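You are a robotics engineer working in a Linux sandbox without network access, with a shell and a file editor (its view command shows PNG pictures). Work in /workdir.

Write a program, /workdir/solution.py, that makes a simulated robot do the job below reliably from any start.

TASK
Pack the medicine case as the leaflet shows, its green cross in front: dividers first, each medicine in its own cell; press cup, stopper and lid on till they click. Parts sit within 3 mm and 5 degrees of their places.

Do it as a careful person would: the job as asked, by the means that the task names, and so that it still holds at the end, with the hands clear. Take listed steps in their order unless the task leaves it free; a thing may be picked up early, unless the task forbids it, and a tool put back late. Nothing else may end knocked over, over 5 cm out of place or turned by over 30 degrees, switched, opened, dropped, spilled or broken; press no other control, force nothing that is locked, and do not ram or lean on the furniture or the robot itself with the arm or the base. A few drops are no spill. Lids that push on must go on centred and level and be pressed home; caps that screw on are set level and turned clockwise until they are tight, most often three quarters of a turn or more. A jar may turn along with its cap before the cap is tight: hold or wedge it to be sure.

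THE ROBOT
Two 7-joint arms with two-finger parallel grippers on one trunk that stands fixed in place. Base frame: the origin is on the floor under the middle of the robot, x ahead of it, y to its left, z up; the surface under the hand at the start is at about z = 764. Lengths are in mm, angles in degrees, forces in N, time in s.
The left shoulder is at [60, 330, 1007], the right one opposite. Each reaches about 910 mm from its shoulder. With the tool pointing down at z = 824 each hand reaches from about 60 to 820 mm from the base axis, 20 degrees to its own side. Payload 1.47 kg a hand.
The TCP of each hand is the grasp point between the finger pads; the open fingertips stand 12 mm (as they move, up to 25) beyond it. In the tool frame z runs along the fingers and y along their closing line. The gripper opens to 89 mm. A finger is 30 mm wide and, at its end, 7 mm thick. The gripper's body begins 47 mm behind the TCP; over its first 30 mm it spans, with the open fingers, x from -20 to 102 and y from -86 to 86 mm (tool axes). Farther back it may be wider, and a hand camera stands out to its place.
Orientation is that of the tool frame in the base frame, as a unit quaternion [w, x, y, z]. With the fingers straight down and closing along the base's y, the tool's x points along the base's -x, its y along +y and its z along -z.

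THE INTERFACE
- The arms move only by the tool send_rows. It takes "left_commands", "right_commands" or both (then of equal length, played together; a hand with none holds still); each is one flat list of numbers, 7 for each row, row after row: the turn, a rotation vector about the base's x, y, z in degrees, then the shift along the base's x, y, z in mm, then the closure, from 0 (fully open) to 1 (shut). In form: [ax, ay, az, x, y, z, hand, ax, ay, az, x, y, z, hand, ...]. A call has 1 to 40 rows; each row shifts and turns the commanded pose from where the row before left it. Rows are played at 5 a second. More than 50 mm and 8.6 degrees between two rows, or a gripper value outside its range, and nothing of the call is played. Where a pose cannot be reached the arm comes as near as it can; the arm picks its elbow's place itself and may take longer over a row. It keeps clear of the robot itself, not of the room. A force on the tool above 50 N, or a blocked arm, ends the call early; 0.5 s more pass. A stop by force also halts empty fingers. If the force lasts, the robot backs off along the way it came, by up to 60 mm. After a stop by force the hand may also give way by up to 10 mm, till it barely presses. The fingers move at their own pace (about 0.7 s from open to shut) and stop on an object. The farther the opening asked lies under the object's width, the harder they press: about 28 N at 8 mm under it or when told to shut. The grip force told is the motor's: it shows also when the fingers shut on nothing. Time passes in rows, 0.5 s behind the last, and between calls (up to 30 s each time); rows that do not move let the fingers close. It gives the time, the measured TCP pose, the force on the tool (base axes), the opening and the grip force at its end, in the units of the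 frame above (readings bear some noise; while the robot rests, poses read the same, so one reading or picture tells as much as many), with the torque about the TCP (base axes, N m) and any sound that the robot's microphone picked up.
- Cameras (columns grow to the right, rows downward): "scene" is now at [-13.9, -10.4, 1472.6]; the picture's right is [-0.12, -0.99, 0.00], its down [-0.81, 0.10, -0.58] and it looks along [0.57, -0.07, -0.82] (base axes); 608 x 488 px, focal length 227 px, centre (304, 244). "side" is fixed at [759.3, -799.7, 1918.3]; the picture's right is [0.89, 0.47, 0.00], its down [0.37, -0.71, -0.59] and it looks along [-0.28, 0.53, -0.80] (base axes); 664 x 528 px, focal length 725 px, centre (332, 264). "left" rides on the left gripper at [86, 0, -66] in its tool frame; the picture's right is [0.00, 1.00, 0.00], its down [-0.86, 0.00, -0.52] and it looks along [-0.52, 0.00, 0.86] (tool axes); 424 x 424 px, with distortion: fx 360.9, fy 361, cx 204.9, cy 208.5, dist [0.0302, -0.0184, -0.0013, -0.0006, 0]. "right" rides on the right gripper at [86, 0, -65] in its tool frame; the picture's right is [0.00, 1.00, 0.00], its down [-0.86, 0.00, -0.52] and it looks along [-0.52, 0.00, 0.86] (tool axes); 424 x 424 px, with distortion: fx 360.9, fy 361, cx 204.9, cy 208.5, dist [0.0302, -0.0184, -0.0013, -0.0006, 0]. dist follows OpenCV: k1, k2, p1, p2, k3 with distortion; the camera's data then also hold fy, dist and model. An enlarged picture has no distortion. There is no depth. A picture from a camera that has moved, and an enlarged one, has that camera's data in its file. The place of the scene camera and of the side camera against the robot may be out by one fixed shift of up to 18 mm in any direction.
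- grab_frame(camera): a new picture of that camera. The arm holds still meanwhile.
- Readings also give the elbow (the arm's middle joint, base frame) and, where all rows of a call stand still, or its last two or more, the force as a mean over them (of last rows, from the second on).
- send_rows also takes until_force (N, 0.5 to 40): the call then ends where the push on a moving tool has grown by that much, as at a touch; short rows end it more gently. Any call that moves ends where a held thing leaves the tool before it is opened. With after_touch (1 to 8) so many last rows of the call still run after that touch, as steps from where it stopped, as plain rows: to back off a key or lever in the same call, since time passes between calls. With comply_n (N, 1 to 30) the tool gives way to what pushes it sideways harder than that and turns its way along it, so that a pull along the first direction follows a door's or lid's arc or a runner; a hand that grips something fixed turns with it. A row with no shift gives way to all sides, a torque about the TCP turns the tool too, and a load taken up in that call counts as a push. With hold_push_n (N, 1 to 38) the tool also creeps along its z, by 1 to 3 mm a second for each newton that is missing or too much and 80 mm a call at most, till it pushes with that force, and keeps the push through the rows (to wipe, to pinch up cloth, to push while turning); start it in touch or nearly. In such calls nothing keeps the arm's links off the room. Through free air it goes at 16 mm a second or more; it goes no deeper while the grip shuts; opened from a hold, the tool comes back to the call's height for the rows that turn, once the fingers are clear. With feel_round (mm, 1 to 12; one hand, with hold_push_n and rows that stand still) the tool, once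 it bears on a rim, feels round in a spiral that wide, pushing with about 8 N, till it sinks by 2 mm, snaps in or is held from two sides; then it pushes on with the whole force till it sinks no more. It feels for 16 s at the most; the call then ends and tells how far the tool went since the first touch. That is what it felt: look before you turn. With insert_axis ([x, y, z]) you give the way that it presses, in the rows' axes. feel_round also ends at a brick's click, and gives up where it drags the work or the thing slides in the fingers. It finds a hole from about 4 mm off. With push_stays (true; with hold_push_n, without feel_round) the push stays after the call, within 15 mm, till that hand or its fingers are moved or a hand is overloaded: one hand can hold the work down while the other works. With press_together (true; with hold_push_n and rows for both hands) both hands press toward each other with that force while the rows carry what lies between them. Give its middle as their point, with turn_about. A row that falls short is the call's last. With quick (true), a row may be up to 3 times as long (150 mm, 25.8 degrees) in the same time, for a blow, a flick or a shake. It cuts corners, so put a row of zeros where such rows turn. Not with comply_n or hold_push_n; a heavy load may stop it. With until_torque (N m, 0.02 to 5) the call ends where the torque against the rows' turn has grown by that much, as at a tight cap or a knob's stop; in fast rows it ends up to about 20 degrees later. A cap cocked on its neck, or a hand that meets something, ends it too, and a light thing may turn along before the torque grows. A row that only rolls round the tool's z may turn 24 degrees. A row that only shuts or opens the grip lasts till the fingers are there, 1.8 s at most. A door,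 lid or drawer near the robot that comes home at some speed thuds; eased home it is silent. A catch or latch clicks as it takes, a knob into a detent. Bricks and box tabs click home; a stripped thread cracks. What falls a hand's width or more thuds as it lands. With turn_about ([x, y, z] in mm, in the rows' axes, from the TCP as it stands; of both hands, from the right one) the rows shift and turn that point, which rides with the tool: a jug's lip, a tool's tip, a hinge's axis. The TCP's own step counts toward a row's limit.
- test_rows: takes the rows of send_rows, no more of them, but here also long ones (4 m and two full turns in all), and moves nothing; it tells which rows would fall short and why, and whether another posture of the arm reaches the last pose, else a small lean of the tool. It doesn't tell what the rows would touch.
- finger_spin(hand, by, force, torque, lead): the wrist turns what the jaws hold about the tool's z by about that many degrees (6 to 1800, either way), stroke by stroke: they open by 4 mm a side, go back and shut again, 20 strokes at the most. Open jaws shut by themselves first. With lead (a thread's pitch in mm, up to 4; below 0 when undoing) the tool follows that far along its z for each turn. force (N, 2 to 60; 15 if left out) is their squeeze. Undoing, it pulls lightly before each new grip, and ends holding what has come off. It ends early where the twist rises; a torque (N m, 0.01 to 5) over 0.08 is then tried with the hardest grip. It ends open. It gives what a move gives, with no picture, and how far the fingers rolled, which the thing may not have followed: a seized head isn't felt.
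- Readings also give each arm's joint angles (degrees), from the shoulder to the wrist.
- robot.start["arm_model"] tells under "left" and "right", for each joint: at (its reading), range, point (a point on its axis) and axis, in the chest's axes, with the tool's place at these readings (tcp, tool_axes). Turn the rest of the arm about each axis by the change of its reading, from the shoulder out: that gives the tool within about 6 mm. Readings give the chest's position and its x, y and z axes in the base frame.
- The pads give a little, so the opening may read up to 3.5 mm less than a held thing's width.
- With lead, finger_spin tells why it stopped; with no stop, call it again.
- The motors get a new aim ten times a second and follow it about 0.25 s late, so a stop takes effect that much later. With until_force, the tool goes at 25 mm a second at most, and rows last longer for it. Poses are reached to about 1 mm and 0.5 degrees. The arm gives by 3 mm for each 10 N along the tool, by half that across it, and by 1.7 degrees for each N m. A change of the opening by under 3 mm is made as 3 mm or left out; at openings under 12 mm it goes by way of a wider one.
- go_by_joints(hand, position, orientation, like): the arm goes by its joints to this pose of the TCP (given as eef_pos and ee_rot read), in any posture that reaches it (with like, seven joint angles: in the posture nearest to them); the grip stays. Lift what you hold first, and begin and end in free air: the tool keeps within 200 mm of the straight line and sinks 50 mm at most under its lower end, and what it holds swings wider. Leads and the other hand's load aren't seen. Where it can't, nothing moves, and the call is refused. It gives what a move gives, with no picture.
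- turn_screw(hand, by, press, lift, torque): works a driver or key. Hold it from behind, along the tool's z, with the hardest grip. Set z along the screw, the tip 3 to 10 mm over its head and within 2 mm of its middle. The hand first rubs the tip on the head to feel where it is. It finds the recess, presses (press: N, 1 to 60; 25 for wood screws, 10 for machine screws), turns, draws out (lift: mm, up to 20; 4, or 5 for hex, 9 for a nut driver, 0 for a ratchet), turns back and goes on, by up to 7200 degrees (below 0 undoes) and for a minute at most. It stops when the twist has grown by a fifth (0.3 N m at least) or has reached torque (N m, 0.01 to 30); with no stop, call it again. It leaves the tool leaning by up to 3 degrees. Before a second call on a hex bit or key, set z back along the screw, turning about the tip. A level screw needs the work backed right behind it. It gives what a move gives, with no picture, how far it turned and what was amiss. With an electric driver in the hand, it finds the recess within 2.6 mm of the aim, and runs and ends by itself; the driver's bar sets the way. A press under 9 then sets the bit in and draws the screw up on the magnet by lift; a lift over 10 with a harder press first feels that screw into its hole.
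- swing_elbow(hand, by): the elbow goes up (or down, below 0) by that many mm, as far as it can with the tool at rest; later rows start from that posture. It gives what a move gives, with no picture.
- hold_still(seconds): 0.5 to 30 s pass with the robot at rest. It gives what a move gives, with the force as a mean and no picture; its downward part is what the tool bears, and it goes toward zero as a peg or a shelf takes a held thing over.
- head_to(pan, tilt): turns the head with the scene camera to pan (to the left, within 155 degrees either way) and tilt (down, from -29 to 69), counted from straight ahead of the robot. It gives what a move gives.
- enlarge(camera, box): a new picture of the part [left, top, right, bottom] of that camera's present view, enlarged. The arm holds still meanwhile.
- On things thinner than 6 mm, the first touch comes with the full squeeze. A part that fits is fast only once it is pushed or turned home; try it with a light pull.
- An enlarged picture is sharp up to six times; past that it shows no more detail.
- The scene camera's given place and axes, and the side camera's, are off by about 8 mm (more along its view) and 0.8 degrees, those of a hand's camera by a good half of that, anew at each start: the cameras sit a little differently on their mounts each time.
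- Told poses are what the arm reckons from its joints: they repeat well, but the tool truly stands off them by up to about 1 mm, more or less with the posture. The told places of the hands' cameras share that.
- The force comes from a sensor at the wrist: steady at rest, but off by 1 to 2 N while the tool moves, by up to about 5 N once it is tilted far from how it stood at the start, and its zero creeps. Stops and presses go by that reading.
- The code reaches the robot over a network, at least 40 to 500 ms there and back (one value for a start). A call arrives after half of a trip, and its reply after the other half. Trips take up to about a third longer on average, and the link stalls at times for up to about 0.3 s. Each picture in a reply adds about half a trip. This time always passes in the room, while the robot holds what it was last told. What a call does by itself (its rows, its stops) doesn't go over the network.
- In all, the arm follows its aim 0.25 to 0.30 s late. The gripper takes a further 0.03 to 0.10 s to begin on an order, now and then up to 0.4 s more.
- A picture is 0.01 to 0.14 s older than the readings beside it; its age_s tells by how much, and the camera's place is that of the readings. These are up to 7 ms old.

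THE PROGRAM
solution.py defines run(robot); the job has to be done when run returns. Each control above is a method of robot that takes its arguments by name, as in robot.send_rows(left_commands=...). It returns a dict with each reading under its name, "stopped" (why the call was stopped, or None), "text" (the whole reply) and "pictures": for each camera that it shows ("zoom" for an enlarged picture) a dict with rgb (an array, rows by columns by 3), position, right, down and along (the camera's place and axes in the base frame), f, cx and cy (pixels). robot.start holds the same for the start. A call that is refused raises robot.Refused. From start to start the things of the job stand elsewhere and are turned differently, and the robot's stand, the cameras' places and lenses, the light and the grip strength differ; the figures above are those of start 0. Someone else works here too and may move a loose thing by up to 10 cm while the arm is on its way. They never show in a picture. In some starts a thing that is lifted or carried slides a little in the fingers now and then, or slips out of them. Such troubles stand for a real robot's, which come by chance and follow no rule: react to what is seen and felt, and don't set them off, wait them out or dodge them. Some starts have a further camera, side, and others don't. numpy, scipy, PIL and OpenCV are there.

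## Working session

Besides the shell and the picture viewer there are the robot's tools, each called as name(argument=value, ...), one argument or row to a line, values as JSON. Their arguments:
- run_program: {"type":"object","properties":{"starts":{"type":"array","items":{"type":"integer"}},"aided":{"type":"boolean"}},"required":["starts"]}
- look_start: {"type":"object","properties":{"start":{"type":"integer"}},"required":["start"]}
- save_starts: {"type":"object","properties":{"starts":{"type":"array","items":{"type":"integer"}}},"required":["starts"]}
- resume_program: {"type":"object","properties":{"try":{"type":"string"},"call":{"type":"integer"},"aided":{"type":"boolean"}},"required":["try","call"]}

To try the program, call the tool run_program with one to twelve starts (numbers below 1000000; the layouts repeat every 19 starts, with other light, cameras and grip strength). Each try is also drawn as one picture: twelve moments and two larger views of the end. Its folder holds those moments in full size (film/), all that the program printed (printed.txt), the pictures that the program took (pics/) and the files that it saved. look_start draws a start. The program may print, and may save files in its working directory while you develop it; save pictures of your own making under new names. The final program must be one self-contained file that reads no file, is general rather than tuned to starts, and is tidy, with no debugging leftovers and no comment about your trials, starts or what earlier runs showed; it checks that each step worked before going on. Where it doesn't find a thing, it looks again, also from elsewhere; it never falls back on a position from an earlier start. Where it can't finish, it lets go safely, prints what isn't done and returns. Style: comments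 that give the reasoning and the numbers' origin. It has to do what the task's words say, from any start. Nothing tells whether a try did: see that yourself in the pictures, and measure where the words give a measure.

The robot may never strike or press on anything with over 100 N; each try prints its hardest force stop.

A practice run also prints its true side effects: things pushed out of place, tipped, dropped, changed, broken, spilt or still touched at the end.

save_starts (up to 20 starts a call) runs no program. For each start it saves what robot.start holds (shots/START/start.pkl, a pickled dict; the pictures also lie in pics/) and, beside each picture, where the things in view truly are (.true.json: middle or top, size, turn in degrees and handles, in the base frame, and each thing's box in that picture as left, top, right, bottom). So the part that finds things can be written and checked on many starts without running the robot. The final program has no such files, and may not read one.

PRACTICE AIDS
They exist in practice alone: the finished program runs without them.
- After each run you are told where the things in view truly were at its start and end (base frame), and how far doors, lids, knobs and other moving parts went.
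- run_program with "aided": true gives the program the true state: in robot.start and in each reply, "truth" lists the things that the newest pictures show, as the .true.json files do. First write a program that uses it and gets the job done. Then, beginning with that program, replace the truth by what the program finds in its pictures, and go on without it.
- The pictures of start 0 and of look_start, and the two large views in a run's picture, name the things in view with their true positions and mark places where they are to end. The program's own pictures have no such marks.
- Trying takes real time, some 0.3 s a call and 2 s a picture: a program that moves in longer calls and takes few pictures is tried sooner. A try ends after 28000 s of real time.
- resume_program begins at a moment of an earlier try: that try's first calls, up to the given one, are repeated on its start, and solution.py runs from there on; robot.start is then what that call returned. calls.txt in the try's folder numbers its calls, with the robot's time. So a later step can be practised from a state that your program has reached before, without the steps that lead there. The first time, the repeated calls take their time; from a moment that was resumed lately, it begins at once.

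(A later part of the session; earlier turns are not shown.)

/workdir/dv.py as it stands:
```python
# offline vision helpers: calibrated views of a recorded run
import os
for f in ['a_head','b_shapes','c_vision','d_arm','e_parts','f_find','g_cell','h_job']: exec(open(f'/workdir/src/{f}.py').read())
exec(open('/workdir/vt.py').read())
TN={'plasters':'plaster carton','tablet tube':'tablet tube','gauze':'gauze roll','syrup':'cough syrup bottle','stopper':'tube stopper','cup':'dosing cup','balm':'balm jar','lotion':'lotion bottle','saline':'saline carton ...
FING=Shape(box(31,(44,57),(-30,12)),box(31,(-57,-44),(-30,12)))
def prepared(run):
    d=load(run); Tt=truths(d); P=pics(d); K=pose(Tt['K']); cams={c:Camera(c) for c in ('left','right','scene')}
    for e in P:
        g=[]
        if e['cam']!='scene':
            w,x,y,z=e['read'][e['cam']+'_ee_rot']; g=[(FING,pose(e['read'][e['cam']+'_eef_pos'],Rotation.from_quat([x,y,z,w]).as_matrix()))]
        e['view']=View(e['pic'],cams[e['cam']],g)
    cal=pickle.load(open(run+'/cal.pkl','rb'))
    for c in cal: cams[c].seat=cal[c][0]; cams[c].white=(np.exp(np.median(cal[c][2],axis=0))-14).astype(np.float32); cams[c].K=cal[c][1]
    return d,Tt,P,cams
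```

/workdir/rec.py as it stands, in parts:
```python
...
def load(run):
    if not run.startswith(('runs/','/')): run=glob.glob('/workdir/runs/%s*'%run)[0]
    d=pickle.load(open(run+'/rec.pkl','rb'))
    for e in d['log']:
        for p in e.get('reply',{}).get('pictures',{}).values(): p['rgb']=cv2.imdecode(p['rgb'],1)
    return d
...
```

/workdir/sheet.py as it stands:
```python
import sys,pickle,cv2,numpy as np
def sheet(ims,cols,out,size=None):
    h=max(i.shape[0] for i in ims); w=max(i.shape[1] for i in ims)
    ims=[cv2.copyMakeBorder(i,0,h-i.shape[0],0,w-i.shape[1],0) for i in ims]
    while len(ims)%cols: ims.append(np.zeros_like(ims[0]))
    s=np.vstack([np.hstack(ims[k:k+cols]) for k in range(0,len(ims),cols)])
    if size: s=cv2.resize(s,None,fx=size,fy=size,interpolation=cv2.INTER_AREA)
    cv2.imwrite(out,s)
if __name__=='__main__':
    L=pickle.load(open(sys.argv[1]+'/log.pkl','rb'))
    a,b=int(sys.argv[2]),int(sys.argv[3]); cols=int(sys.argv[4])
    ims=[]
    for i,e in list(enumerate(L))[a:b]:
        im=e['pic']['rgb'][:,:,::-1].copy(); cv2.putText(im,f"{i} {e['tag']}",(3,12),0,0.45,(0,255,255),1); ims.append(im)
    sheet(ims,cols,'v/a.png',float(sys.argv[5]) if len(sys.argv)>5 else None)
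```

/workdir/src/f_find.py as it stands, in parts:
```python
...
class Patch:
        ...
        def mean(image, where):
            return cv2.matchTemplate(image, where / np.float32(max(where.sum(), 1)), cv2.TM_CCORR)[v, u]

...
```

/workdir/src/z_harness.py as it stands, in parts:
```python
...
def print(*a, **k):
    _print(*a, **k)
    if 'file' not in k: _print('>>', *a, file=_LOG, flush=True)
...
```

```bash
cd /workdir && sed -n 300,520p src/h_job.py; cat off.py; cat rec.py
```

```text
        if joints is None or self.room(arm, tool, joints, self.obstacles(), put.opening) < 0.5:
            raise Trouble(f"the {part.name} has slid too far in the fingers")
        if arm.move(shifted(tool, Z * high), shifted(tool, Z * entry), step=5, touch=4):
            arm.move(shifted(tool, Z * high), step=15)
            raise Trouble(f"the {part.name} met something on its way down")
        sounds = len(self.link.sounds)
        for _ in range(5):
            tool = self.line_up(arm, zoom, put, turned)
            arm.move(shifted(tool, Z * entry))
            unloaded = arm.force[2]
            arm.move(*[shifted(tool, Z * z) for z in (5, 4, 3, 2, 1, 0, -1, -2, -3)], step=2.5, touch=4)
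            short = arm.pose[2, 3] - tool[2, 3]
            self.note("down", part, short, arm.force - [0, 0, unloaded], difference(arm.pose, tool))
            if short < (5 if part.clicks and for_good else 2):
                break
            arm.move(shifted(tool, Z * entry), step=10)
        else:
            arm.move(shifted(tool, Z * high), step=15)
            raise Trouble(f"the {part.name} does not go in")
        if part.clicks and for_good:
            part.clicked = self.press(arm, unloaded, FIRMEST_IN_GRIP, tool[2, 3] - 4, sounds)
        part.pose = tool @ arm.in_hand
        self.let_go(arm, put.opening)
        if for_good:
            self.open_wide(arm)
            self.inspect([self.joined(part)], self.both_views(arm, zoom))

    def let_go(self, arm, opening):
        arm.held.last_seen = apply(arm.held.pose, arm.held.shape.middle)
        arm.held = None
        arm.open_to(opening)
        arm.move(shifted(arm.aim, way_out(arm.aim) * HOVER), step=10)

    # ---- pressing home

    def press(self, arm, unloaded, most, lowest, sounds):
        """Pushes down harder and harder, up to `most` N or down to `lowest`; True once it clicks.

        Under the push the arm gives by 0.3 to 1 mm a newton, and not only upward: left alone it
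        would drag the part sideways. So each step allows for what the arm gave at the last.
        """
        at, push = arm.aim, 0.0
        for _ in range(14):
            if len(self.link.sounds) > sounds or push > most - 1 or at[2, 3] < lowest:
                break
            given = difference(arm.pose, arm.aim)
            if push < 3:
                aim = shifted(arm.aim, -Z * 2.5)
            else:
                aim = nudged(at, -given * min(2 * push, push + 8, most) / push)
            arm.move(aim, aim, step=2)
            at, push = pose([*at[:2, 3], arm.pose[2, 3]], at[:3, :3]), arm.force[2] - unloaded
            self.note("press", None, round(push, 1), round(at[2, 3] - lowest - 4, 1), difference(arm.pose, at), arm.force[:2], self.link.sounds[sounds:])
        arm.move(at, step=3)
        return any("thud" not in sound for sound in self.link.sounds[sounds:])

    def press_with_fingertips(self, part):
        top = apply(part.pose, Z * part.shape.points[:, 2].max())
        for arm in self.arms_by_distance(top):
            options = [pose(top + Z * fingertip(0), pointing_down(yaw)) for yaw in range(0, 360, 90)]
            for tool in sorted(options, key=lambda T: np.linalg.norm(difference(T, arm.aim)[3:])):
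                joints = arm.posture(shifted(tool, Z * 25), margin=0.6)
                if joints is None or self.room(arm, tool, joints, self.obstacles(part), 1) < 2:
                    continue
                self.travel(arm, shifted(tool, Z * 25))
                arm.open_to(0)
                unloaded, sounds = arm.force[2], len(self.link.sounds)
                if arm.move(shifted(tool, Z * -4), step=2, touch=4):
                    part.clicked = self.press(arm, unloaded, HARDEST_PUSH, tool[2, 3] - 8, sounds)
                part.pressed = True
                arm.move(shifted(tool, Z * 25), step=10)
                return self.joined(part)
        raise Trouble(f"the {part.name} is out of reach for pressing")

    # ---- checking

    def is_home(self, part, slack=0.0):
        """Whether the part is at its place, or no more than `slack` above it."""
        goal = self.goal(part)
        off = apply(part.pose, part.shape.middle) - apply(goal, part.shape.middle)
        self.note("off", part, off, turn_between(part, part.pose, goal))
        off[2] -= np.clip(off[2], 0, slack)
        # What sits in slots or has clicked on is held true, and only has to be at the right one.
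        allowed = [2.5, 2.5, 1.3] if part.kind == "divider" or part.clicks else [1, 1, 1.5]
        return (np.linalg.norm(off / allowed) < NEAR_ENOUGH
                and turn_between(part, part.pose, goal) < STRAIGHT_ENOUGH + slack)

    @staticmethod
    def joined(part):
        """The part, or once it has clicked onto a bottle, that bottle with it."""
        if part.clicked and part.base:
            part.base.join(part)
            return part.base
        return part

    def settle(self, part):
        """Notes whether the part, as just measured, is packed."""
        part.packed = self.is_home(part) and (part.clicked or not part.clicks)

    def inspect(self, parts, views):
        """Checks parts that should be at their places; what isn't surely so gets a closer look."""
        self.follow_case(views)
        for part in parts:
            seen = best_fit(part, [part.pose], views, self.things(part))
            self.note("inspect", part, seen)
            part.packed = False
            if merit(seen) > 0.75:
                part.pose = seen.pose
                self.settle(part)

    # ---- trouble

    def set_aside(self, arm):
        """Sets the held part down by feel, as it is held: on a free spot if there is a way to one."""
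        part = arm.held
        R = (arm.aim @ arm.in_hand)[:3, :3]
        for spot in self.free_spots(part, arm.aim[:3, 3])[:8]:
            above = resting(part, R, spot + Z * 40) @ inverse(arm.in_hand)
            joints = arm.posture(above)
            if joints is not None and self.room(arm, above, joints, self.obstacles()) >= CLEAR:
                with contextlib.suppress(Trouble):
                    self.travel(arm, above)
                    break
        lowest = apply(arm.aim @ arm.in_hand, part.shape.points)[:, 2].min()
        arm.move(shifted(arm.aim, Z * (self.case[2, 3] - BOARD_STEP - 4 - lowest)), step=3, touch=4)
        part.pose = arm.pose @ arm.in_hand
        self.let_go(arm, arm.hold.width + 12)

    def recover(self):
        """Frees the hands after trouble. What has slipped out is looked for under the hand."""
        for arm in self.arms:
            if arm.held and arm.grips(arm.hold):
                with contextlib.suppress(Trouble):
                    self.set_aside(arm)
            if arm.held:
                part, arm.held = arm.held, None
                part.pose, part.last_seen = None, apply(arm.pose @ arm.in_hand, part.shape.middle)
                arm.open_to(arm.hold.width + 12)
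                with contextlib.suppress(Trouble):
                    arm.move(shifted(arm.aim, Z * HOVER), step=15)

    def make_room(self, part):
        """Moves the nearest loose part away from one that the fingers can't get at."""
        def gap(other):
            return clearance(apply(other.pose, other.shape.surface), [part.thing], 100)

        loose = [p for p in self.parts if p is not part and p.pose is not None and not p.packed
                 and p.kind in ("round", "carton") and gap(p) < 100]
        for other in sorted(loose, key=gap)[:2]:
            self.locate(other)
            spots = [pose(spot) for spot in self.free_spots(other, other.last_seen)
                     if np.linalg.norm(spot - part.last_seen) > 180]
            for plan in self.plans(other, other.pose, spots[:14], self.arms_by_distance(other.last_seen)):
                self.take(other, plan)
                return self.put(plan.arm, plan.goal, for_good=False)
        raise Trouble(f"there is no way to take the {part.name}")

    # ---- the steps

    def advance(self, part):
        """Measures the part and does the next thing that it needs."""
        self.locate(part)
        self.settle(part)
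        if part.packed:
            return
        if part.clicks and not part.pressed and self.is_home(part, slack=5):
            return self.press_with_fingertips(part)
        part.clicked = part.pressed = False
        plan = next(self.ways_home(part), None)
        if plan is None:
            return self.make_room(part)
        goal = self.goal(part)
        for_good = plan.goal is None or np.allclose(plan.goal, goal)
        self.note("plan", part, plan.arm.name, round(plan.cost, 1), plan.hold.width, for_good, plan.goal is None,
                  round(angle_between(plan.take.tool[:3, 2], -Z)))
        self.take(part, plan)
        if plan.goal is None:
            self.put(self.hand_over(plan.arm), goal, for_good)
        else:
            self.put(plan.arm, plan.goal, for_good)

    def review(self):
        """Later work may have shifted the medicines, and the lid will hide them: checks them all."""
        medicines = [p for p in self.parts if p.kind != "divider" and not p.clicks]
        self.inspect(medicines, self.look_round(apply(self.case, CASE.points + Z * 30), 340, 3, (), zoom=1.25))
        return all(part.packed for part in medicines)

    def pack(self):
        """Works on the first part that isn't packed, round after round, until none is left."""
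        self.get_ready()
        self.survey()
        rounds, reviewed = collections.Counter(), False
        while part := next((p for p in self.parts if not p.packed), None):
            rounds[part] += 1
            if rounds[part] > MOST_ROUNDS:
                raise Trouble(f"the {part.name} could not be packed")
            try:
                if part.kind == "lid" and not reviewed:
                    reviewed = self.review()
                else:
                    self.advance(part)
            except Trouble as trouble:
                print(f"{part.name}: {trouble}")
                self.recover()

    def stand_clear(self):
        self.recover()
        for arm in self.arms:
            with contextlib.suppress(Trouble):
                self.travel(arm, self.parked(arm))


def run(robot):
    job = Job(robot)
    try:
        job.pack()
        print("The case is packed and shut.")
    except Trouble as trouble:
        print(f"Stopped: {trouble}. Not done:", ", ".join(p.name for p in job.parts if not p.packed))
    if job.case is not None:
        job.stand_clear()
# offline: a Job without a robot
exec(open('/workdir/dv.py').read())
import json
class NoRobot:
    Refused=KeyError
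def blank(k):
    r=NoRobot(); r.start=pickle.load(open(f'/workdir/shots/{k}/start.pkl','rb')); J=Job(r); J.front=np.eye(4)
    T={}; shorts={}
    for f in glob.glob(f'/workdir/shots/{k}/**/*.true.json',recursive=True):
        j=json.load(open(f)); j=j['things'] if isinstance(j,dict) and 'things' in j else j
        for t in j:
            T[t['name']]=t
    K=np.array(T['long divider']['centre'])-[105,290,17]; J.case=pose(K); J.T=T
    J.furniture=[(LEAFLET,pose(K+[360,0,-8]))]
    for p in J.parts:
        if 'short' in p.name: p.pose=pose(K+[-60+45*(int(p.name[-1])-1),210,0])
        elif p.name=='lid': p.pose=pose(K+[155,0,0])
        elif TN[p.name] in T:
            t=T[TN[p.name]]; R=turn(Z,t['yaw']+90)
            if t.get('tilt',0)>60: R=turn(Z,t['yaw'])@turn(Y,90)
            p.pose=pose(np.array(t['centre'])-R@p.shape.middle,R)
        if p.pose is not None: p.last_seen=apply(p.pose,p.shape.middle)
    for a in J.arms:
        a.aim=J.parked(a); J.link.readings[a.name+'_joint angles']=a.posture(a.aim)
    return J
def fill(J,name):
    for p in J.parts:
        if p.name==name: return p
        p.pose=J.goal(p); p.packed=True
def show(J,p,pl):
    if pl is None: return 'NONE'
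    kind='hand over' if pl.goal is None else 'direct' if np.allclose(pl.goal,J.goal(p)) else 'stand' if tilt(pl.goal)<5 else 'lay'
    return '%s %s cost %.1f w%.0f z%.0f lean %.0f'%(kind,pl.arm.name,pl.cost,pl.hold.width,pl.hold.point[2],angle_between(pl.take.tool[:3,2],-Z))
def at_snap(run,i):
    """the Job as it was at the last note before call i, with new code"""
    d=load(run) if isinstance(run,str) else run; r=NoRobot(); r.start=d['start']; J=Job(r); s=[s for s in d['snaps'] if s['i']<=i][-1]
    J.case,J.front=s['case'],s['front']; J.furniture=[(LEAFLET if k==0 else Shape(Solid(pts)),T) for k,(pts,T) in enumerate(s['furniture'])]
    P={p.name:p for p in J.parts}
    for n in ('stopper','cup'):
        if s['parts'][n][1]: P[n].base.join(P[n])
    for n,v in s['parts'].items(): P[n].pose,P[n].packed,P[n].clicked,P[n].last_seen,P[n].ruled_out=v
    for a,v in zip(J.arms,s['arms']):
        a.camera.seat,a.camera.offset,a.camera.white,a.aim,a.asked,h,hold,a.in_hand=v; a.held=P.get(h); a.hold=hold and Hold(*hold)
    for e in d['log'][:i]: J.link.readings.update(e.get('reply',{}))
    J.P=P; J.d=d; J.pics=[e for e in pics(d) if e['cam']!='scene']; return J
def view_of(J,e):
    g=[]
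    for a in J.arms:
        n=a.name; w,x,y,z=e['read'][n+'_ee_rot']; g.append((gripper(round(e['read'][n+'_gripper_width']))[n!=e['cam']],a.camera.offset@pose(e['read'][n+'_eef_pos'],Rotation.from_quat([x,y,z,w]).as_matrix())))
    return View(e['pic'],J.arms[e['cam']=='right'].camera,g)
def last_views(J,i,n=2): return [view_of(J,e) for e in [e for e in J.pics if e['i']<=i][-n:]]
import pickle,cv2,numpy as np,glob,sys
from sheet import sheet
def load(run):
    if not run.startswith(('runs/','/')): run=glob.glob('/workdir/runs/%s*'%run)[0]
    d=pickle.load(open(run+'/rec.pkl','rb'))
    for e in d['log']:
        for p in e.get('reply',{}).get('pictures',{}).values(): p['rgb']=cv2.imdecode(p['rgb'],1)
    return d
def pics(d):
    read=dict(d['start']); out=[]
    for i,e in enumerate(d['log']):
        r=e.get('reply',{}); read.update(r)
        for c,p in r.get('pictures',{}).items(): out.append(dict(i=i+1,tag=e['tag'],cam=e['kw']['camera'],pic=p,read=dict(read),truth=r.get('truth')))
    return out
if __name__=='__main__':
    P=pics(load(sys.argv[1])); sel=eval('list(range(len(P)))[%s]'%sys.argv[2]) if ':' in sys.argv[2] else eval('['+sys.argv[2]+']')
    ims=[]
    for k in sel:
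        e=P[k]; im=e['pic']['rgb'][:,:,::-1].copy()
        if im.shape[1]>424: im=cv2.resize(im,(424,int(424*im.shape[0]/im.shape[1])),interpolation=cv2.INTER_AREA)
        cv2.putText(im,f"{k} c{e['i']} {e['cam'][0]} {e['tag']}",(3,18),0,0.65,(0,255,255),2); ims.append(im)
    sheet(ims,int(sys.argv[3]),'v/a.png',float(sys.argv[4]) if len(sys.argv)>4 else None)
```

```bash
cd /workdir && grep -n -E "cup|press|heard|syrup" runs/015_start52/log.txt | sed -n '/plan cup/,$p' | cut -c1-170 | head -120
```

```text
152:c381 t834 plan cup right 6.3 29.5 True False 17
153:c384 t844 hover cup at [ 804.9 -290.1  770. ] tilt 23.2 e0.85 c0.83 s1.0
154:c387 t851 closed cup False 30.4 16.2 [-0.7  0.  -0.9 -0.2 -0.3  0.1]
155:c393 t864 held cup at [607.   35.8 872.6] tilt 1.3 e0.73 c0.86 s1.7 [ 0.7  0.6  0.1 -0.4  1.  -0.3]
156:c396 t867 held cup at [606.3  36.2 852.6] tilt 0.2 e0.69 c0.86 s1.6 [-0.  -0.1 -0.4  0.1 -0.6  0.1]
157:c398 t874 down cup 2.2 [-0.7 -0.2  1.3] [-0.7  0.3  2.2 -0.  -0.8  0.2]
158:c399 t876 press  3.4 2.2 [-0.2  0.   0.   0.1  0.3 -0. ] [ 0.1 -0.2] []
159:c400 t878 press  7.1 2.0 [ 0.4  0.5  0.  -0.1 -0.2  0.1] [-2.2 -0.5] []
160:c401 t879 press  10.7 1.5 [ 0.4  0.9  0.   0.  -0.9  0. ] [-1.8 -0.3] []
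161:c402 t881 press  14.2 -2.3 [ 1.1 -0.1  0.  -0.  -0.4  0.2] [-1.7  1. ] []
162:c403 t883 press  17.6 -5.6 [ 0.2 -0.8  0.  -0.1 -0.4 -0.3] [-0.6  1.3] []
163:c409 t890 inspect cup at [607.5  36.4 834.8] tilt 0.0 e0.71 c0.73 s0.8
164:c409 t890 off cup [-0.4  0.6  1.8] 0.0
165:c414 t907 measure cup at [607.4  36.7 835. ] tilt 0.0 e0.78 c0.55 s0.8 True
166:c414 t907 off cup [-0.4  0.7  1.7] 0.0
167:c414 t907 off cup [-0.4  0.7  1.7] 0.0
168:c423 t928 measure cup at [607.2  37.2 834.9] tilt 0.0 e0.81 c0.56 s0.9 True
169:c423 t928 off cup [-0.3  1.   1.7] 0.0
170:c423 t928 plan cup left 2.6 29.6 True False 0
171:c425 t936 hover cup at [607.4  37.1 835.5] tilt 0.0 e0.89 c0.36 s0.4
172:c428 t943 closed cup False 30.4 16.0 [-1.   0.1  3.3 -0.1  0.5  0.1]
173:c434 t959 held cup at [607.5  35.7 873.6] tilt 0.4 e0.75 c0.81 s1.6 [ 1.  -0.1  2.8  0.   0.4 -0.1]
174:c437 t964 held cup at [605.1  36.5 857.6] tilt 0.7 e0.73 c0.81 s1.6 [-0.2  0.2 -0.  -0.2  0.  -0. ]
175:c439 t971 down cup 1.8 [-0.6  0.7  3.2] [-0.6 -0.5  1.8 -0.1  0.3  0.2]
176:c440 t973 press  5.6 1.7 [-0.2 -0.8  0.  -0.2  0.1  0.2] [-0.9  1.3] []
177:c441 t975 press  13.5 0.5 [ 1.1 -0.8  0.  -0.2 -0.6 -0.3] [-2.9  0.8] []
178:c442 t977 press  14.1 -5.4 [ 1.   0.1  0.   0.2  0.1 -0. ] [-0.4 -1. ] []
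179:c448 t984 inspect cup at [605.1  37.2 835.1] tilt 0.0 e0.76 c0.70 s0.8
180:c448 t984 off cup [-1.6 -0.1  2. ] 0.0
181:c454 t1002 measure cup at [605.4  37.3 835.5] tilt 0.0 e0.86 c0.71 s0.8 True
182:c454 t1002 off cup [-1.9  0.2  1.7] 0.0
183:c454 t1002 off cup [-1.9  0.2  1.7] 0.0
184:c464 t1023 measure cup at [604.9  37.6 835.2] tilt 0.0 e0.81 c0.53 s0.8 True
185:c464 t1023 off cup [-2.3  0.6  1.6] 0.0
186:c464 t1023 plan cup left 2.6 29.6 True False 0
187:c467 t1033 hover cup at [605.   37.6 835.6] tilt 0.0 e0.86 c0.64 s0.4
188:c470 t1040 closed cup False 30.4 16.1 [-0.8 -0.1  3.8 -0.4  0.4 -0. ]
189:c477 t1052 held cup at [607.1  36.3 873.6] tilt 0.9 e0.72 c0.76 s1.3 [ 0.9 -0.   3.9  0.   1.  -0. ]
190:c480 t1058 held cup at [603.9  36.9 858. ] tilt 0.3 e0.70 c0.77 s1.3 [ 0.1 -0.1 -0.5  0.   0.  -0. ]
191:c482 t1065 down cup 2.1 [-0.2  0.8  2.1] [-0.2 -0.2  2.1 -0.2  0.1  0.1]
192:c483 t1066 press  6.0 2.0 [-0.1 -0.3  0.  -0.3 -0.   0.1] [-0.1  1. ] []
193:c484 t1068 press  13.4 0.3 [ 1.4 -0.7  0.   0.1 -0.3  0.1] [-2.4  1.4] []
194:c485 t1071 press  14.3 -6.3 [ 1.   0.   0.   0.1 -0.  -0. ] [0.2 0.1] []
195:c491 t1078 inspect cup at [603.5  37.4 835.2] tilt 0.0 e0.70 c0.70 s0.8
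196:c491 t1078 off cup [-1.4 -0.   2.2] 0.0
197:c495 t1087 measure cup at [603.7  37.5 835.3] tilt 0.0 e0.85 c0.71 s0.8 True
198:c495 t1087 off cup [-2.   0.4  1.5] 0.0
199:c495 t1087 off cup [-2.   0.4  1.5] 0.0
200:c504 t1106 measure cup at [603.4  37.5 835.3] tilt 0.0 e0.80 c0.56 s0.8 True
201:c504 t1106 off cup [-2.   0.6  1.4] 0.0
202:c504 t1106 plan cup left 2.6 29.6 True False 0
203:c507 t1116 hover cup at [603.6  37.6 835.8] tilt 0.0 e0.84 c0.65 s0.4
204:c510 t1123 closed cup False 30.4 16.7 [-0.3 -0.5  4.2 -0.2  0.2  0.1]
205:c515 t1128 held cup at [605.8  36.6 874.2] tilt 1.2 e0.68 c0.77 s1.3 [ 0.7  0.2  4.2  0.   1.4 -0. ]
206:c518 t1133 held cup at [603.5  36.8 858.6] tilt 0.6 e0.65 c0.77 s1.3 [-0.2  0.4 -0.3  0.2 -0.2 -0. ]
207:c520 t1140 down cup 2.0 [0.  0.6 1.1] [-0.2 -0.4  2.  -0.2 -0.   0.2]
208:c521 t1142 press  5.0 1.9 [ 0.3 -0.6  0.  -0.2 -0.1  0.2] [-0.8  1. ] []
209:c522 t1144 press  13.3 1.1 [ 1.1 -0.7  0.   0.1  0.2 -0.4] [-2.3  0.6] []
210:c523 t1146 press  12.9 -6.3 [ 0.6 -0.1  0.   0.1 -0.4  0.1] [ 0.5 -0.6] []
211:c529 t1153 inspect cup at [602.8  37.3 835. ] tilt 0.0 e0.64 c0.70 s0.8
212:c529 t1153 off cup [-1.2  0.   1.9] 0.0
213:c533 t1162 measure cup at [603.1  37.6 835.1] tilt 0.0 e0.86 c0.72 s0.8 True
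214:c533 t1162 off cup [-1.6  0.4  1.7] 0.0
215:c533 t1162 off cup [-1.6  0.4  1.7] 0.0
216:c542 t1181 measure cup at [602.9  37.5 835.2] tilt 0.0 e0.84 c0.56 s0.8 True
217:c542 t1181 off cup [-1.8  0.7  1.4] 0.0
218:c542 t1181 plan cup left 2.7 29.6 True False 0
219:c545 t1192 hover cup at [602.9  37.6 835.7] tilt 0.0 e0.85 c0.65 s0.4
220:c548 t1199 closed cup False 29.6 16.9 [-0.2  0.3  4.6 -0.3  0.1 -0.1]
221:c553 t1204 held cup at [604.7  36.3 873.4] tilt 0.9 e0.69 c0.77 s1.3 [ 0.4 -0.1  4.7  0.1  1.  -0. ]
222:c556 t1210 held cup at [602.2  37.9 858.9] tilt 0.7 e0.62 c0.77 s1.3 [-0.2 -0.1 -0.3  0.4 -0.2 -0.1]
223:c558 t1217 down cup 2.1 [-0.1  0.4  1.3] [ 0.  -0.5  2.1 -0.   0.5  0.1]
224:c559 t1218 press  4.5 2.0 [ 0.  -0.4  0.  -0.   0.3  0.1] [-0.3  0.7] []
225:c560 t1220 press  12.8 1.2 [ 0.5 -0.3  0.  -0.6 -0.5 -0.1] [-2.4  0.5] []
226:  [c561 heard] snap
227:c561 t1223 press  14.5 -5.9 [ 1.  -0.3  0.   0.4 -0.5 -0.2] [-1.8  0.2] ['snap']
228:c567 t1231 inspect syrup at [600.9  37.5 776.5] tilt 0.0 e0.61 c0.85 s2.0
229:c567 t1231 off syrup [-5.6  0.7  1.1] 0.1
230:c572 t1242 measure syrup at [601.   37.3 776.8] tilt 0.0 e0.72 c0.87 s2.0 True
231:c572 t1242 off syrup [-5.8  1.1  1. ] 0.1
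232:c572 t1242 plan syrup left 0.0 29.6 True False 0
233:c574 t1248 hover syrup at [601.   37.1 777.5] tilt 0.0 e0.81 c0.82 s1.0
234:c577 t1255 closed syrup False 30.4 16.0 [-0.  -0.4  5.7  0.1  0.3  0.4]
235:c582 t1260 held syrup at [606.9  36.5 854.9] tilt 0.7 e0.69 c0.75 s1.2 [ 0.5 -0.   5.8 -0.2  0.9 -0.3]
236:c585 t1268 held syrup at [606.8  35.8 821.6] tilt 0.1 e0.68 c0.75 s1.1 [ 0.1 -0.7 -0.3  0.2 -0.1  0.1]
237:c587 t1276 down syrup 2.9 [ 0.2  0.3 -0.1] [ 0.3 -0.   2.9  0.   0.5  0.4]
238:c590 t1278 held syrup at [605.5  36.1 821.6] tilt 0.4 e0.65 c0.74 s1.1 [ 0.3  0.   0.1 -0.   0.2  0.2]
239:c592 t1287 down syrup 3.5 [-0.1  0.3  0.1] [ 0.1  0.3  3.5 -0.1  0.4  0.2]
240:c595 t1289 held syrup at [605.5  35.8 822.3] tilt 0.5 e0.68 c0.74 s1.2 [-0.1  0.2  0.1  0.  -0.2  0.1]
241:c597 t1298 down syrup 3.8 [-0.1  0.5  0.3] [0.3 0.3 3.8 0.  0.5 0.1]
242:c600 t1300 held syrup at [605.8  36.2 823.1] tilt 0.5 e0.68 c0.74 s1.2 [ 0.1  0.1  0.1 -0.  -0.   0. ]
243:c602 t1309 down syrup 4.5 [-0.1  0.3  0.1] [0.4 0.  4.5 0.1 0.5 0. ]
244:c605 t1311 held syrup at [606.5  36.7 823.9] tilt 0.4 e0.64 c0.74 s1.1 [ 0.2 -0.5 -0.8 -0.1  0.3  0.2]
245:c607 t1319 down syrup 4.4 [-0.1  0.4  0. ] [ 0.2  0.4  4.4 -0.2  0.3  0.1]
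246:>> syrup: the syrup does not go in
247:c618 t1343 measure syrup at [576.4 284.9 772.1] tilt 0.0 e0.66 c0.86 s2.0 True
248:c618 t1343 off syrup [-30.3 249.   -3.9] 0.1
249:c618 t1343 plan syrup left 0.0 29.6 True False 0
250:c621 t1351 hover syrup at [576.5 284.8 773.2] tilt 0.0 e0.69 c0.82 s1.0
251:c624 t1358 closed syrup False 29.3 16.7 [-0.  -0.2  0.3  0.2  0.1 -0.2]
252:c629 t1365 held syrup at [607.5  35.8 856.4] tilt 0.5 e0.70 c0.72 s1.0 [ 0.6 -0.2 -0.6 -0.1  0.6 -0. ]
253:c632 t1370 held syrup at [607.3  35.2 816.8] tilt 0.3 e0.69 c0.73 s0.9 [ 0.4  0.3 -0.9  0.1 -0.1  0.3]
254:c634 t1378 down syrup 1.6 [0.1 0.4 1.2] [ 0.8 -0.7  1.6  0.3  0.4  0. ]
255:c639 t1383 inspect syrup at [606.9  35.8 777. ] tilt 0.0 e0.67 c0.86 s1.9
256:c639 t1383 off syrup [ 0.2 -0.4  1.1] 0.1
382:c959 t2072 inspect syrup at [606.6  36.  776.7] tilt 0.0 e0.69 c0.85 s3.0
383:c959 t2072 off syrup [-0.1 -0.1  0.5] 0.1
401:c980 t2120 press  3.9 2.4 [-0.2 -0.2  0.   0.  -0.1 -0.1] [ 1.7 -0.4] []
402:c981 t2121 press  7.7 2.1 [ 0.4  0.   0.   0.1  0.1 -0.1] [-1.7 -2.6] []
403:c982 t2123 press  13.6 1.9 [1.1 0.5 0.  0.1 0.1 0. ] [-2. -3.] []
404:c983 t2125 press  19.1 1.4 [ 1.1  0.9  0.  -0.1 -0.6  0.3] [-1.2 -3. ] []
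405:  [c984 heard] snap
406:c984 t2127 press  21.1 -2.3 [ 0.7  0.5  0.  -0.   0.1  0.5] [ 1.6 -1.8] ['snap']
```

```bash
cd /workdir && cat t31.py && python3 t31.py 015_start52 left 414 423; python3 t31.py 015_start52 left 454 464; grep -n -B3 -A12 "off cup" runs/015_start47/log.txt | grep -E "press|off cup|heard" | head -30
```

```text
import pickle,glob,sys,numpy as np
from scipy.spatial.transform import Rotation as R
np.set_printoptions(precision=0,suppress=True,linewidth=200)
d=pickle.load(open(glob.glob('runs/%s*'%sys.argv[1])[0]+'/rec.pkl','rb')); L=d['log']; arm=sys.argv[2]
print(np.array(d['start']['arm_model'][arm]['range']).T)
for i in range(int(sys.argv[3]),int(sys.argv[4])):
    e=L[i-1]; r=e.get('reply',{})
    if e['call']=='enlarge': print(i,'pic',e['kw']['camera']); continue
    if arm+'_eef_pos' not in r: print(i,e['call'],e.get('refused')); continue
    k=e['kw']; rows=k.get(arm+'_commands'); 
    if e['call']=='send_rows' and not rows: print(i,'other arm'); continue
    w,x,y,z=r[arm+'_ee_rot']; M=R.from_quat([x,y,z,w]).as_matrix()
    print(i,e['call'],len(rows)//7 if rows else '',np.array(r[arm+'_eef_pos']),'yaw %.0f lean %.0f'%(np.degrees(np.arctan2(M[1,0],M[0,0])),np.degrees(np.arccos(-M[2,2]))),np.array(r[arm+'_joint angles']),np.array(r[arm+'_elbow']),'F',np.array(r[arm+'_wrist_force']).round(1),'w',r[arm+'_gripper_width'],'t',r['t'],(r.get('stopped') or '')[:40],[v for k_,v in r.items() if 'reach' in k_])
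[[-175. -116. -175.   -3. -175.  -95. -175.]
 [ 175.  118.  175.  181.  175.  178.  175.]]
414 pic left
415 send_rows 3 [607.  37. 905.] yaw -90 lean 0 [ 17.  33.  14.  82.  -8.  66. -57.] [ 251.  256. 1223.] F [0. 0. 0.] w 88.9 t 911.2  []
416 send_rows 1 [607.  36. 905.] yaw -90 lean 0 [ 18.  34.  14.  82.  -8.  66. -57.] [ 251.  256. 1223.] F [-0.  0.  0.] w 0.0 t 913.2  []
417 send_rows 15 [608.  36. 879.] yaw -90 lean 0 [ 18.  35.  14.  84.  -9.  62. -56.] [ 256.  255. 1218.] F [-0.  0.  3.] w 0.0 t 917.2  []
418 send_rows 3 [607.  37. 906.] yaw -90 lean 0 [ 17.  34.  15.  82.  -9.  66. -57.] [ 251.  256. 1223.] F [0. 0. 0.] w 0.0 t 918.9  []
419 send_rows 1 [607.  36. 906.] yaw -90 lean 0 [ 17.  34.  15.  82.  -9.  66. -57.] [ 251.  256. 1223.] F [-0.  0.  0.] w 88.9 t 921.1  []
420 send_rows 3 [616.   5. 967.] yaw -75 lean 2 [ 24.  39.  12.  62.  -9.  81. -40.] [ 261.  229. 1202.] F [0. 0. 0.] w 88.9 t 923.0  []
421 pic left
422 send_rows 15 [636.  51. 967.] yaw 30 lean 2 [28. 37. -5. 65.  5. 79. 54.] [ 254.  231. 1210.] F [-0.  0.  0.] w 88.9 t 927.9  []
[[-175. -116. -175.   -3. -175.  -95. -175.]
 [ 175.  118.  175.  181.  175.  178.  175.]]
454 pic left
455 send_rows 4 [605.  37. 906.] yaw -90 lean 0 [ 18.  33.  14.  82.  -8.  66. -57.] [ 248.  256. 1225.] F [0. 1. 1.] w 88.9 t 1005.8  []
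456 send_rows 1 [605.  36. 906.] yaw -90 lean 0 [ 18.  33.  14.  82.  -8.  66. -57.] [ 249.  256. 1225.] F [0. 0. 0.] w 0.0 t 1007.6  []
457 send_rows 15 [606.  37. 879.] yaw -90 lean 0 [ 18.  34.  14.  85.  -9.  62. -56.] [ 254.  254. 1219.] F [-0.  0.  2.] w 0.0 t 1011.7  []
458 send_rows 3 [605.  36. 907.] yaw -90 lean 0 [ 18.  33.  14.  83.  -8.  66. -57.] [ 248.  256. 1226.] F [0. 0. 0.] w 0.0 t 1013.3  []
459 send_rows 1 [605.  36. 907.] yaw -90 lean 0 [ 18.  33.  14.  82.  -8.  66. -57.] [ 248.  256. 1225.] F [0. 0. 0.] w 88.9 t 1015.1  []
460 send_rows 3 [606.   3. 969.] yaw -90 lean 2 [ 23.  37.  14.  66. -10.  80. -54.] [ 254.  235. 1212.] F [0. 0. 0.] w 88.9 t 1016.9  []
461 pic left
462 send_rows 11 [646. 105. 943.] yaw -120 lean 53 [ -12.   57.   34.   53.   22.   93. -110.] [ 330.  356. 1129.] F [ 0.  0. -0.] w 88.9 t 1021.2  []
463 swing_elbow  [646. 104. 943.] yaw -120 lean 53 [  -5.   55.   20.   53.   32.   96. -114.] [ 328.  337. 1136.] F [0. 0. 0.] w 88.9 t 1022.8  ['row 1']
200:c492 t914 off cup [ 103.  -407.6  -60.6] 0.0
201:c492 t914 off cup [ 103.  -407.6  -60.6] 0.0
208-c510 t947 press  2.8 2.1 [ 0.1 -0.2  0.   0.   0.   0. ] [-0.4  0.3] []
209-c511 t948 press  7.1 2.0 [ 0.3  0.3  0.   0.  -0.1 -0. ] [-0.7 -1.2] []
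210-c512 t950 press  12.0 1.6 [ 0.9  0.3  0.   0.  -0.1  0.1] [-1.3 -0.7] []
211-c513 t952 press  11.4 -4.2 [ 0.1  0.2  0.   0.1 -0.1  0. ] [0.7 0.3] []
213:c519 t957 off cup [-0.5  0.   1.9] 0.0
215:c524 t968 off cup [-0.1  0.3  2.7] 0.0
216:c524 t968 off cup [-0.1  0.3  2.7] 0.0
217-c528 t977 press  3.1 4.6 [ 0.  -0.2  0.  -0.1 -0.1  0. ] [-0.3 -0.2] []
218-c529 t978 press  7.2 4.4 [ 0.3 -0.2  0.  -0.2 -0.3  0. ] [-0.5 -0.1] []
219-c530 t980 press  13.0 4.1 [ 0.7 -0.1  0.   0.2  0.1 -0.2] [-0.4 -0.4] []
220-  [c531 heard] snap
221-c531 t981 press  17.4 2.9 [ 0.6  0.2  0.   0.2  0.2 -0.2] [-0.4 -0.4] ['snap']
```

```bash
cd /workdir && cat > t33.py <<'EOF'
import pickle,glob,sys,numpy as np
from scipy.spatial.transform import Rotation as R
np.set_printoptions(precision=1,suppress=True,linewidth=200)
d=pickle.load(open(glob.glob('runs/%s*'%sys.argv[1])[0]+'/rec.pkl','rb')); L=d['log']; arm=sys.argv[2]
aim=np.array(d['start'][arm+'_eef_pos'],float)
for i,e in enumerate(L,1):
    r=e.get('reply',{}); k=e['kw']
    if arm+'_eef_pos' not in r: continue
    p=np.array(r[arm+'_eef_pos']); rows=k.get(arm+'_commands')
    if rows: aim=aim+np.array(rows).reshape(-1,7)[:,3:6].sum(0)
    mine=rows or k.get('hand')==arm
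    if mine and int(sys.argv[3])<=i<int(sys.argv[4]): print(i,e['call'][:6],len(rows)//7 if rows else '',k.get('until_force',''),np.array(rows).reshape(-1,7)[:,3:6].sum(0) if rows else '','dev',p-aim,'F',np.array(r[arm+'_wrist_force']),'w',r[arm+'_gripper_width'],(r.get('stopped') or '')[:20])
    if mine and (r.get('stopped') or e['call']=='go_by_joints' or any('out of reach' in q for q in r)): aim=p
EOF
python3 t33.py 015_start52 left 405 612 | cut -c1-150 | awk 'NR<42 || NR>105'
```

```text
411 send_r 12  [  27.9 -223.3 -140.3] dev [-1.2  0.5  2.2] F [-0.1  0.2  0.4] w 88.9 
413 send_r 15  [-19.6 -47.    0. ] dev [-1.1  0.5  2.5] F [-0.4  0.4  0.3] w 88.9 
415 send_r 3  [ -8.7  32.3 -61.7] dev [-1.3  0.3  2.2] F [0.1 0.2 0.4] w 88.9 
416 send_r 1  [0. 0. 0.] dev [-0.9 -0.4  2.3] F [-0.1  0.3  0.4] w 0.0 
417 send_r 15 4.0 [  0.  -0. -29.] dev [-0.4 -0.5  4.9] F [-0.2  0.4  3.2] w 0.0 
418 send_r 3  [-0.  0. 29.] dev [-0.8  0.3  3.4] F [0.  0.5 0.1] w 0.0 
419 send_r 1  [0. 0. 0.] dev [-0.8  0.2  3. ] F [-0.1  0.4  0.3] w 88.9 
420 send_r 3  [  8.6 -31.9  61.9] dev [-1.3  0.6  2.2] F [0.  0.  0.4] w 88.9 
422 send_r 15  [19.6 47.  -0. ] dev [-0.3 -0.5  2.5] F [-0.2  0.1  0.4] w 88.9 
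424 send_r 15  [-28.3 -14.6 -52.1] dev [-0.5  0.2  2.4] F [-0.2  0.2  0.4] w 88.9 
426 send_r 1  [0. 0. 0.] dev [-0.3 -0.   2.8] F [0.  0.2 0.4] w 47.1 
427 send_r 9 5.0 [  0.1  -0.  -45. ] dev [-1.   0.3  3. ] F [-0.1  0.3  0.5] w 47.1 
428 send_r 1  [0. 0. 0.] dev [-1.   0.1  3.3] F [0.  0.2 2.5] w 30.4 
429 send_r 4  [-0.1  0.  45. ] dev [-0.9 -0.1  1.8] F [ 0.2  0.2 -0.3] w 30.4 
430 send_r 9  [ 0.4 -1.  -6.7] dev [-0.9 -0.4  3.5] F [-0.2  0.3  0.4] w 30.4 
435 send_r 5 4.0 [ -1.8   1.1 -15.9] dev [-0.7 -0.4  3.2] F [-0.2  0.2  0.5] w 30.4 
438 send_r 1  [ 0.2 -0.1 -0.1] dev [-0.9 -0.2  3.3] F [-0.2  0.2  0.3] w 30.4 
439 send_r 15 4.0 [  0.  -0. -24.] dev [-0.6 -0.5  4.8] F [-0.6  0.7  3.5] w 30.4 
440 send_r 3  [ 0.  -0.  -2.5] dev [-0.2 -0.8  7.2] F [-0.9  1.3  5.9] w 30.4 
441 send_r 5  [ 0.4  1.5 -7.2] dev [ 0.8 -2.3 13.2] F [-2.9  0.8 13.8] w 30.4 
442 send_r 6  [-1.6  2.1 -7.8] dev [ 2.2 -3.5 15.1] F [-0.4 -1.  14.4] w 30.4 
443 send_r 6  [ 1.2 -3.7 15.1] dev [-1.2 -0.6  3.2] F [-0.3  0.5  0.3] w 30.4 
444 send_r 1  [0. 0. 0.] dev [-1.1 -0.5  3.1] F [-0.2  0.5  0.2] w 47.5 
445 send_r 5  [-0.1 -0.1 45. ] dev [-0.9 -0.1  2.7] F [0.  0.4 0.3] w 47.5 
446 send_r 1  [0. 0. 0.] dev [-0.8 -0.1  2.5] F [0.  0.3 0.2] w 88.9 
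451 send_r 4  [ 26.9 -18.1  56.3] dev [-1.3 -0.3  2.7] F [-0.2  0.3  0.2] w 88.9 
453 send_r 13  [-43.8 -11.7  -0. ] dev [-1.3 -0.1  2.5] F [0.1 0.4 0.3] w 88.9 
455 send_r 4  [ 16.5  30.  -61.5] dev [-0.9 -0.1  3.2] F [0.1 0.6 0.8] w 88.9 
456 send_r 1  [0. 0. 0.] dev [-0.9 -0.3  3. ] F [0.  0.4 0.3] w 0.0 
457 send_r 15 4.0 [  0.  -0. -29.] dev [-0.4 -0.1  4.6] F [-0.1  0.4  2. ] w 0.0 
458 send_r 3  [-0.  0. 29.] dev [-1.4 -0.4  3.8] F [0.1 0.5 0.1] w 0.0 
459 send_r 1  [0. 0. 0.] dev [-1.2 -0.3  3.5] F [0.  0.4 0.2] w 88.9 
460 send_r 3  [ -0.1 -34.3  61.9] dev [-0.6  0.6  3.6] F [0.3 0.4 0. ] w 88.9 
462 send_r 11  [ 40.5 101.8 -25.3] dev [-0.8  0.4  3.6] F [ 0.2  0.5 -0.1] w 88.9 
463 swing_    dev [-1.1 -0.1  3.6] F [0.3 0.1 0. ] w 88.9 
465 send_r 18  [-39.4 -61.9 -30. ] dev [ 0.9  0.9 -0.4] F [0.1 0.3 0.5] w 88.9 
466 send_r 1  [-1.5 -5.2  3.1] dev [ 0.2 -0.3  0.5] F [0.  0.4 0.4] w 88.9 
468 send_r 1  [0. 0. 0.] dev [0.4 0.  0.4] F [0.1 0.5 0.2] w 47.1 
469 send_r 10 5.0 [  0.1  -0.  -45. ] dev [ 0.4 -0.1 -0.1] F [0.1 0.5 0.4] w 47.1 
470 send_r 1  [0. 0. 0.] dev [ 0.3 -0.   0.3] F [0.3 0.6 0.4] w 30.4 
471 send_r 4  [-0.1  0.  45. ] dev [0.7 0.1 0.5] F [0.1 0.6 0.3] w 30.4 
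570 send_r 15  [-45.1  58.9  -0.1] dev [1.1 0.8 1.4] F [0.2 0.1 0.2] w 88.9 
571 swing_    dev [1.1 0.5 1.6] F [0.3 0.4 0.3] w 88.9 
573 send_r 17  [  0.1 -47.  -45.4] dev [-0.2 -0.5  0.4] F [0.  0.3 0.2] w 88.9 
575 send_r 1  [0. 0. 0.] dev [-0.3 -0.5  0.4] F [-0.1  0.3  0.3] w 47.1 
576 send_r 10 5.0 [  0.1  -0.  -45. ] dev [-0.1 -0.7  0.1] F [-0.1  0.1  0.3] w 47.1 
577 send_r 1  [0. 0. 0.] dev [-0.  -0.8  0.5] F [0.  0.2 0.3] w 30.4 
578 send_r 4  [-0.1  0.  45. ] dev [-0.2 -0.2  0.3] F [ 0.   0.4 -0.9] w 30.4 
579 send_r 3  [ 5.8 -1.  34.1] dev [ 0.6  0.1 -0.3] F [ 0.2  0.2 -0.7] w 30.4 
583 send_r 11 4.0 [  0.4  -1.3 -34.1] dev [-0.2 -0.6  0.1] F [ 0.1  0.3 -0.5] w 30.4 
586 send_r 1  [-0.4  0.1 -0.5] dev [ 0.1 -0.5  0.4] F [ 0.1  0.3 -0.5] w 30.4 
587 send_r 23 4.0 [  0.1  -0.  -43. ] dev [ 0.3 -0.4  0.7] F [ 0.2  0.3 -0.6] w 30.4 
588 send_r 5  [-0.1  0.  43. ] dev [-0.4 -0.2  0.7] F [ 0.1  0.3 -0.7] w 30.4 
591 send_r 1  [-0.  -0.2  0.3] dev [-0.2  0.2  0.8] F [ 0.1  0.3 -0.7] w 30.4 
592 send_r 23 4.0 [  0.1  -0.  -43. ] dev [ 0.1 -0.1  1.3] F [-0.1  0.3 -0.6] w 30.4 
593 send_r 5  [-0.1  0.  43. ] dev [-0.2 -0.1  1.2] F [ 0.   0.1 -0.9] w 30.4 
596 send_r 1  [0.1 0.4 0.1] dev [-0.2 -0.5  0.9] F [-0.1  0.1 -0.9] w 30.4 
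597 send_r 23 4.0 [  0.1  -0.  -43. ] dev [ 0.4 -0.2  1.6] F [-0.1  0.5 -0.6] w 30.4 
598 send_r 5  [-0.1  0.  43. ] dev [ 0.1 -0.   2.1] F [ 0.2  0.  -1. ] w 30.4 
601 send_r 1  [0.2 0.2 0. ] dev [-0.2 -0.3  2. ] F [ 0.   0.5 -0.9] w 30.4 
602 send_r 23 4.0 [  0.1  -0.  -43. ] dev [ 0.4 -0.4  2.3] F [-0.1  0.3 -0.8] w 30.4 
603 send_r 5  [-0.1  0.  43. ] dev [0.2 0.1 2. ] F [-0.2  0.4 -0.9] w 30.4 
606 send_r 1  [-0.2 -0.7 -0.7] dev [ 0.6 -0.5  3.1] F [-0.1  0.5 -0.8] w 30.4 
607 send_r 22 4.0 [  0.1  -0.  -43. ] dev [ 0.2 -0.   2.2] F [-0.1  0.4 -0.8] w 30.4 
608 send_r 5  [-0.1  0.  43. ] dev [-0.3 -0.   2.6] F [-0.2  0.6 -0.8] w 30.4 
609 send_r 3  [-0.1  0.  40. ] dev [ 0.3 -1.1  1.7] F [ 0.   0.3 -0.8] w 30.4 
610 send_r 12  [-29.  248.6 -44.5] dev [ 0.3 -1.   2.2] F [-0.1  0.6 -0.8] w 30.4 
611 send_r 18 4.0 [  0.1  -0.1 -51.7] dev [ 0.1 -0.3  8.3] F [0.1 0.5 0. ] w 30.4 stopped in row 18 (l
```

```bash
cd /workdir && cat > t34.py <<'EOF'
import pickle,glob,sys,numpy as np
from scipy.spatial.transform import Rotation as R
np.set_printoptions(precision=2,suppress=True,linewidth=200)
res={}
for run in ['015_start52','015_start54','015_start45','015_start47']:
  d=pickle.load(open(glob.glob('runs/%s*'%run)[0]+'/rec.pkl','rb')); L=d['log']
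  for dig in (9,2,1):
    for arm in ('left','right'):
      Q=lambda r:R.from_quat(np.roll(r[arm+'_ee_rot'],-1))
      aim=np.array(d['start'][arm+'_eef_pos'],float); q=Q(d['start'])
      for i,e in enumerate(L,1):
        r=e.get('reply',{}); k=e['kw']
        if arm+'_eef_pos' not in r: continue
        p=np.array(r[arm+'_eef_pos']); rows=k.get(arm+'_commands')
        if rows:
            a=np.array(rows).reshape(-1,7).round(dig); aim=aim+a[:,3:6].sum(0)
            for w in a: q=R.from_rotvec(w[:3],degrees=True)*q
        mine=rows or k.get('hand')==arm
        if mine and (r.get('stopped') or e['call']=='go_by_joints' or any('out of reach' in x for x in r)): aim=p; q=Q(r)
        elif rows and np.linalg.norm(r[arm+'_wrist_force'])<1.5: res.setdefault(dig,[]).append(np.r_[p-aim,(Q(r)*q.inv()).as_rotvec(degrees=True)])
for dig,v in res.items(): v=np.array(v); print(dig,len(v),'mean',v.mean(0),'sd',v.std(0),'p99',np.percentile(np.abs(v),99,axis=0))
EOF
python3 t34.py; head -c 1200 runs/015_start52/calls.txt
```

```text
9 1576 mean [-0.23  0.03  0.1  -0.01 -0.    0.01] sd [0.61 0.59 0.68 0.19 0.2  0.2 ] p99 [1.82 2.01 2.76 0.51 0.57 0.57]
2 1576 mean [-0.23  0.03  0.09 -0.01 -0.    0.01] sd [0.61 0.6  0.67 0.19 0.19 0.2 ] p99 [1.81 2.   2.61 0.51 0.57 0.55]
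1 1576 mean [-0.25  0.01 -0.01  0.03 -0.01  0.05] sd [0.55 0.58 0.45 0.36 0.29 0.41] p99 [1.83 2.   1.3  1.42 1.19 1.47]
1 1.0 s send_rows
2 4.4 s send_rows
3 8.7 s go_by_joints
4 9.9 s send_rows
5 12.3 s send_rows
6 16.6 s go_by_joints
7 18.1 s head_to
8 18.6 s enlarge
9 25.4 s send_rows
10 26.7 s swing_elbow
11 28.4 s send_rows
12 30.1 s swing_elbow
13 30.5 s enlarge
14 34.2 s send_rows
15 34.7 s enlarge
16 39.9 s send_rows
17 41.2 s swing_elbow
18 41.7 s enlarge
19 45.7 s send_rows
20 47.3 s swing_elbow
21 47.8 s enlarge
22 53.4 s send_rows
23 54.9 s swing_elbow
24 55.4 s enlarge
25 59.4 s send_rows
26 59.9 s enlarge
27 69.4 s send_rows
28 70.8 s send_rows
29 75.6 s send_rows
30 76.9 s swing_elbow
31 78.5 s send_rows
32 79.8 s swing_elbow
33 80.3 s enlarge
34 84.2 s send_rows
35 85.7 s swing_elbow
36 86.2 s enlarge
37 91.5 s send_rows
38 92.8 s swing_elbow
39 93.3 s enlarge
40 97.9 s send_rows
41 98.4 s enlarge
42 103.0 s send_rows
43 104.5 s swing_elbow
44 104.9 s enlarge
45 110.5 s send_rows
46 112.0 s swing_elbow
47 112.5 s enlarge
48 122.3 s send_rows
49 123.7 s send_rows
50 127.6 s send_rows
51 128.1 s enlarge
52 130.8 s send_rows
53 132.4 s swing_elbow
54 132.9 s enlarge
55 136.0 s send_rows
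56 137.5 s swing_elbow
57 138.0 s enlarge
58 141.3 s send_rows
59 141.7 s enlarge
60 145.5 s send_row
```

```bash
cd /workdir && cat > t35.py <<'EOF'
import pickle,glob,sys,numpy as np
np.set_printoptions(precision=0,suppress=True,linewidth=200)
for run in sorted(glob.glob('runs/%s*/rec.pkl'%sys.argv[1])):
    d=pickle.load(open(run,'rb')); L=d['log']; last={}; n=0
    for i,e in enumerate(L,1):
        r=e.get('reply',{})
        if e['tag'].startswith('closed') and not L[i-2]['tag'].startswith('closed'):
            arm='left' if 'left_commands' in e['kw'] else 'right'; q=L[i-2]['reply']; last=dict(arm=arm,p=np.array(q[arm+'_eef_pos']),t=q['t'],tag=e['tag'],i=i); n+=1
        s=r.get('stopped')
        if s and 'as much as' not in s and last:
            print(run[5:16],'pick',n,'c',i,last['tag'],'calls after',i-last['i'],'dt %.1f'%(r['t']-last['t']),np.array(r[last['arm']+'_eef_pos'])-last['p'],s[:70],r.get('heard'))
EOF
python3 t35.py 01; ls runs | tr '\n' ' ' | tail -c 700
```

```text
014_start21 pick 4 c 216 closed short divider 2 calls after 2 dt 5.5 [  8. -36. 110.] stopped in row 5 (left hand): the held thing left the tool; the comman None
014_start22 pick 17 c 1049 closed eye drops calls after 2 dt 5.3 [ -4. 129. 114.] stopped in row 6 (right hand): the held thing left the tool; the comma thud
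015_start41 pick 2 c 103 closed short divider 1 calls after 0 dt 1.5 [-1. -0. 45.] stopped in row 4 (left hand): the held thing left the tool; the comman None
015_start43 pick 2 c 93 closed short divider 1 calls after 0 dt 1.4 [-0. -0. 44.] stopped in row 4 (left hand): the held thing left the tool; the comman None
015_start47 pick 18 c 426 closed syrup calls after 2 dt 7.7 [ 38. 120.  84.] stopped in row 9 (right hand): the held thing left the tool; the comma None
015_start48 pick 2 c 95 closed short divider 1 calls after 0 dt 1.5 [-0. -1. 45.] stopped in row 4 (left hand): the held thing left the tool; the comman None
015_start52 pick 20 c 705 closed saline calls after 1 dt 3.8 [ -1.  -0. 110.] stopped in row 4 (right hand): the held thing left the tool; the comma None
015_start52 pick 23 c 781 closed saline calls after 0 dt 2.0 [-0.  0. 45.] stopped in row 4 (right hand): the held thing left the tool; the comma None
015_start52 pick 27 c 873 closed eye drops calls after 3 dt 10.2 [ 17.  33. 109.] stopped in row 5 (right hand): the held thing left the tool; the comma None
002_start2 003_start3 004_start4 005_start13 006_start11 007_start12 008_start13 009_start13 010_start13 011_start20 012_start19 012_start24 012_start25 012_start26 012_start28 012_start29 012_start33 012_start34 012_start35 012_start36 013_start2 014_start21 014_start22 015_start38 015_start39 015_start41 015_start42 015_start43 015_start44 015_start45 015_start47 015_start48 015_start50 015_start52 015_start54 
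```

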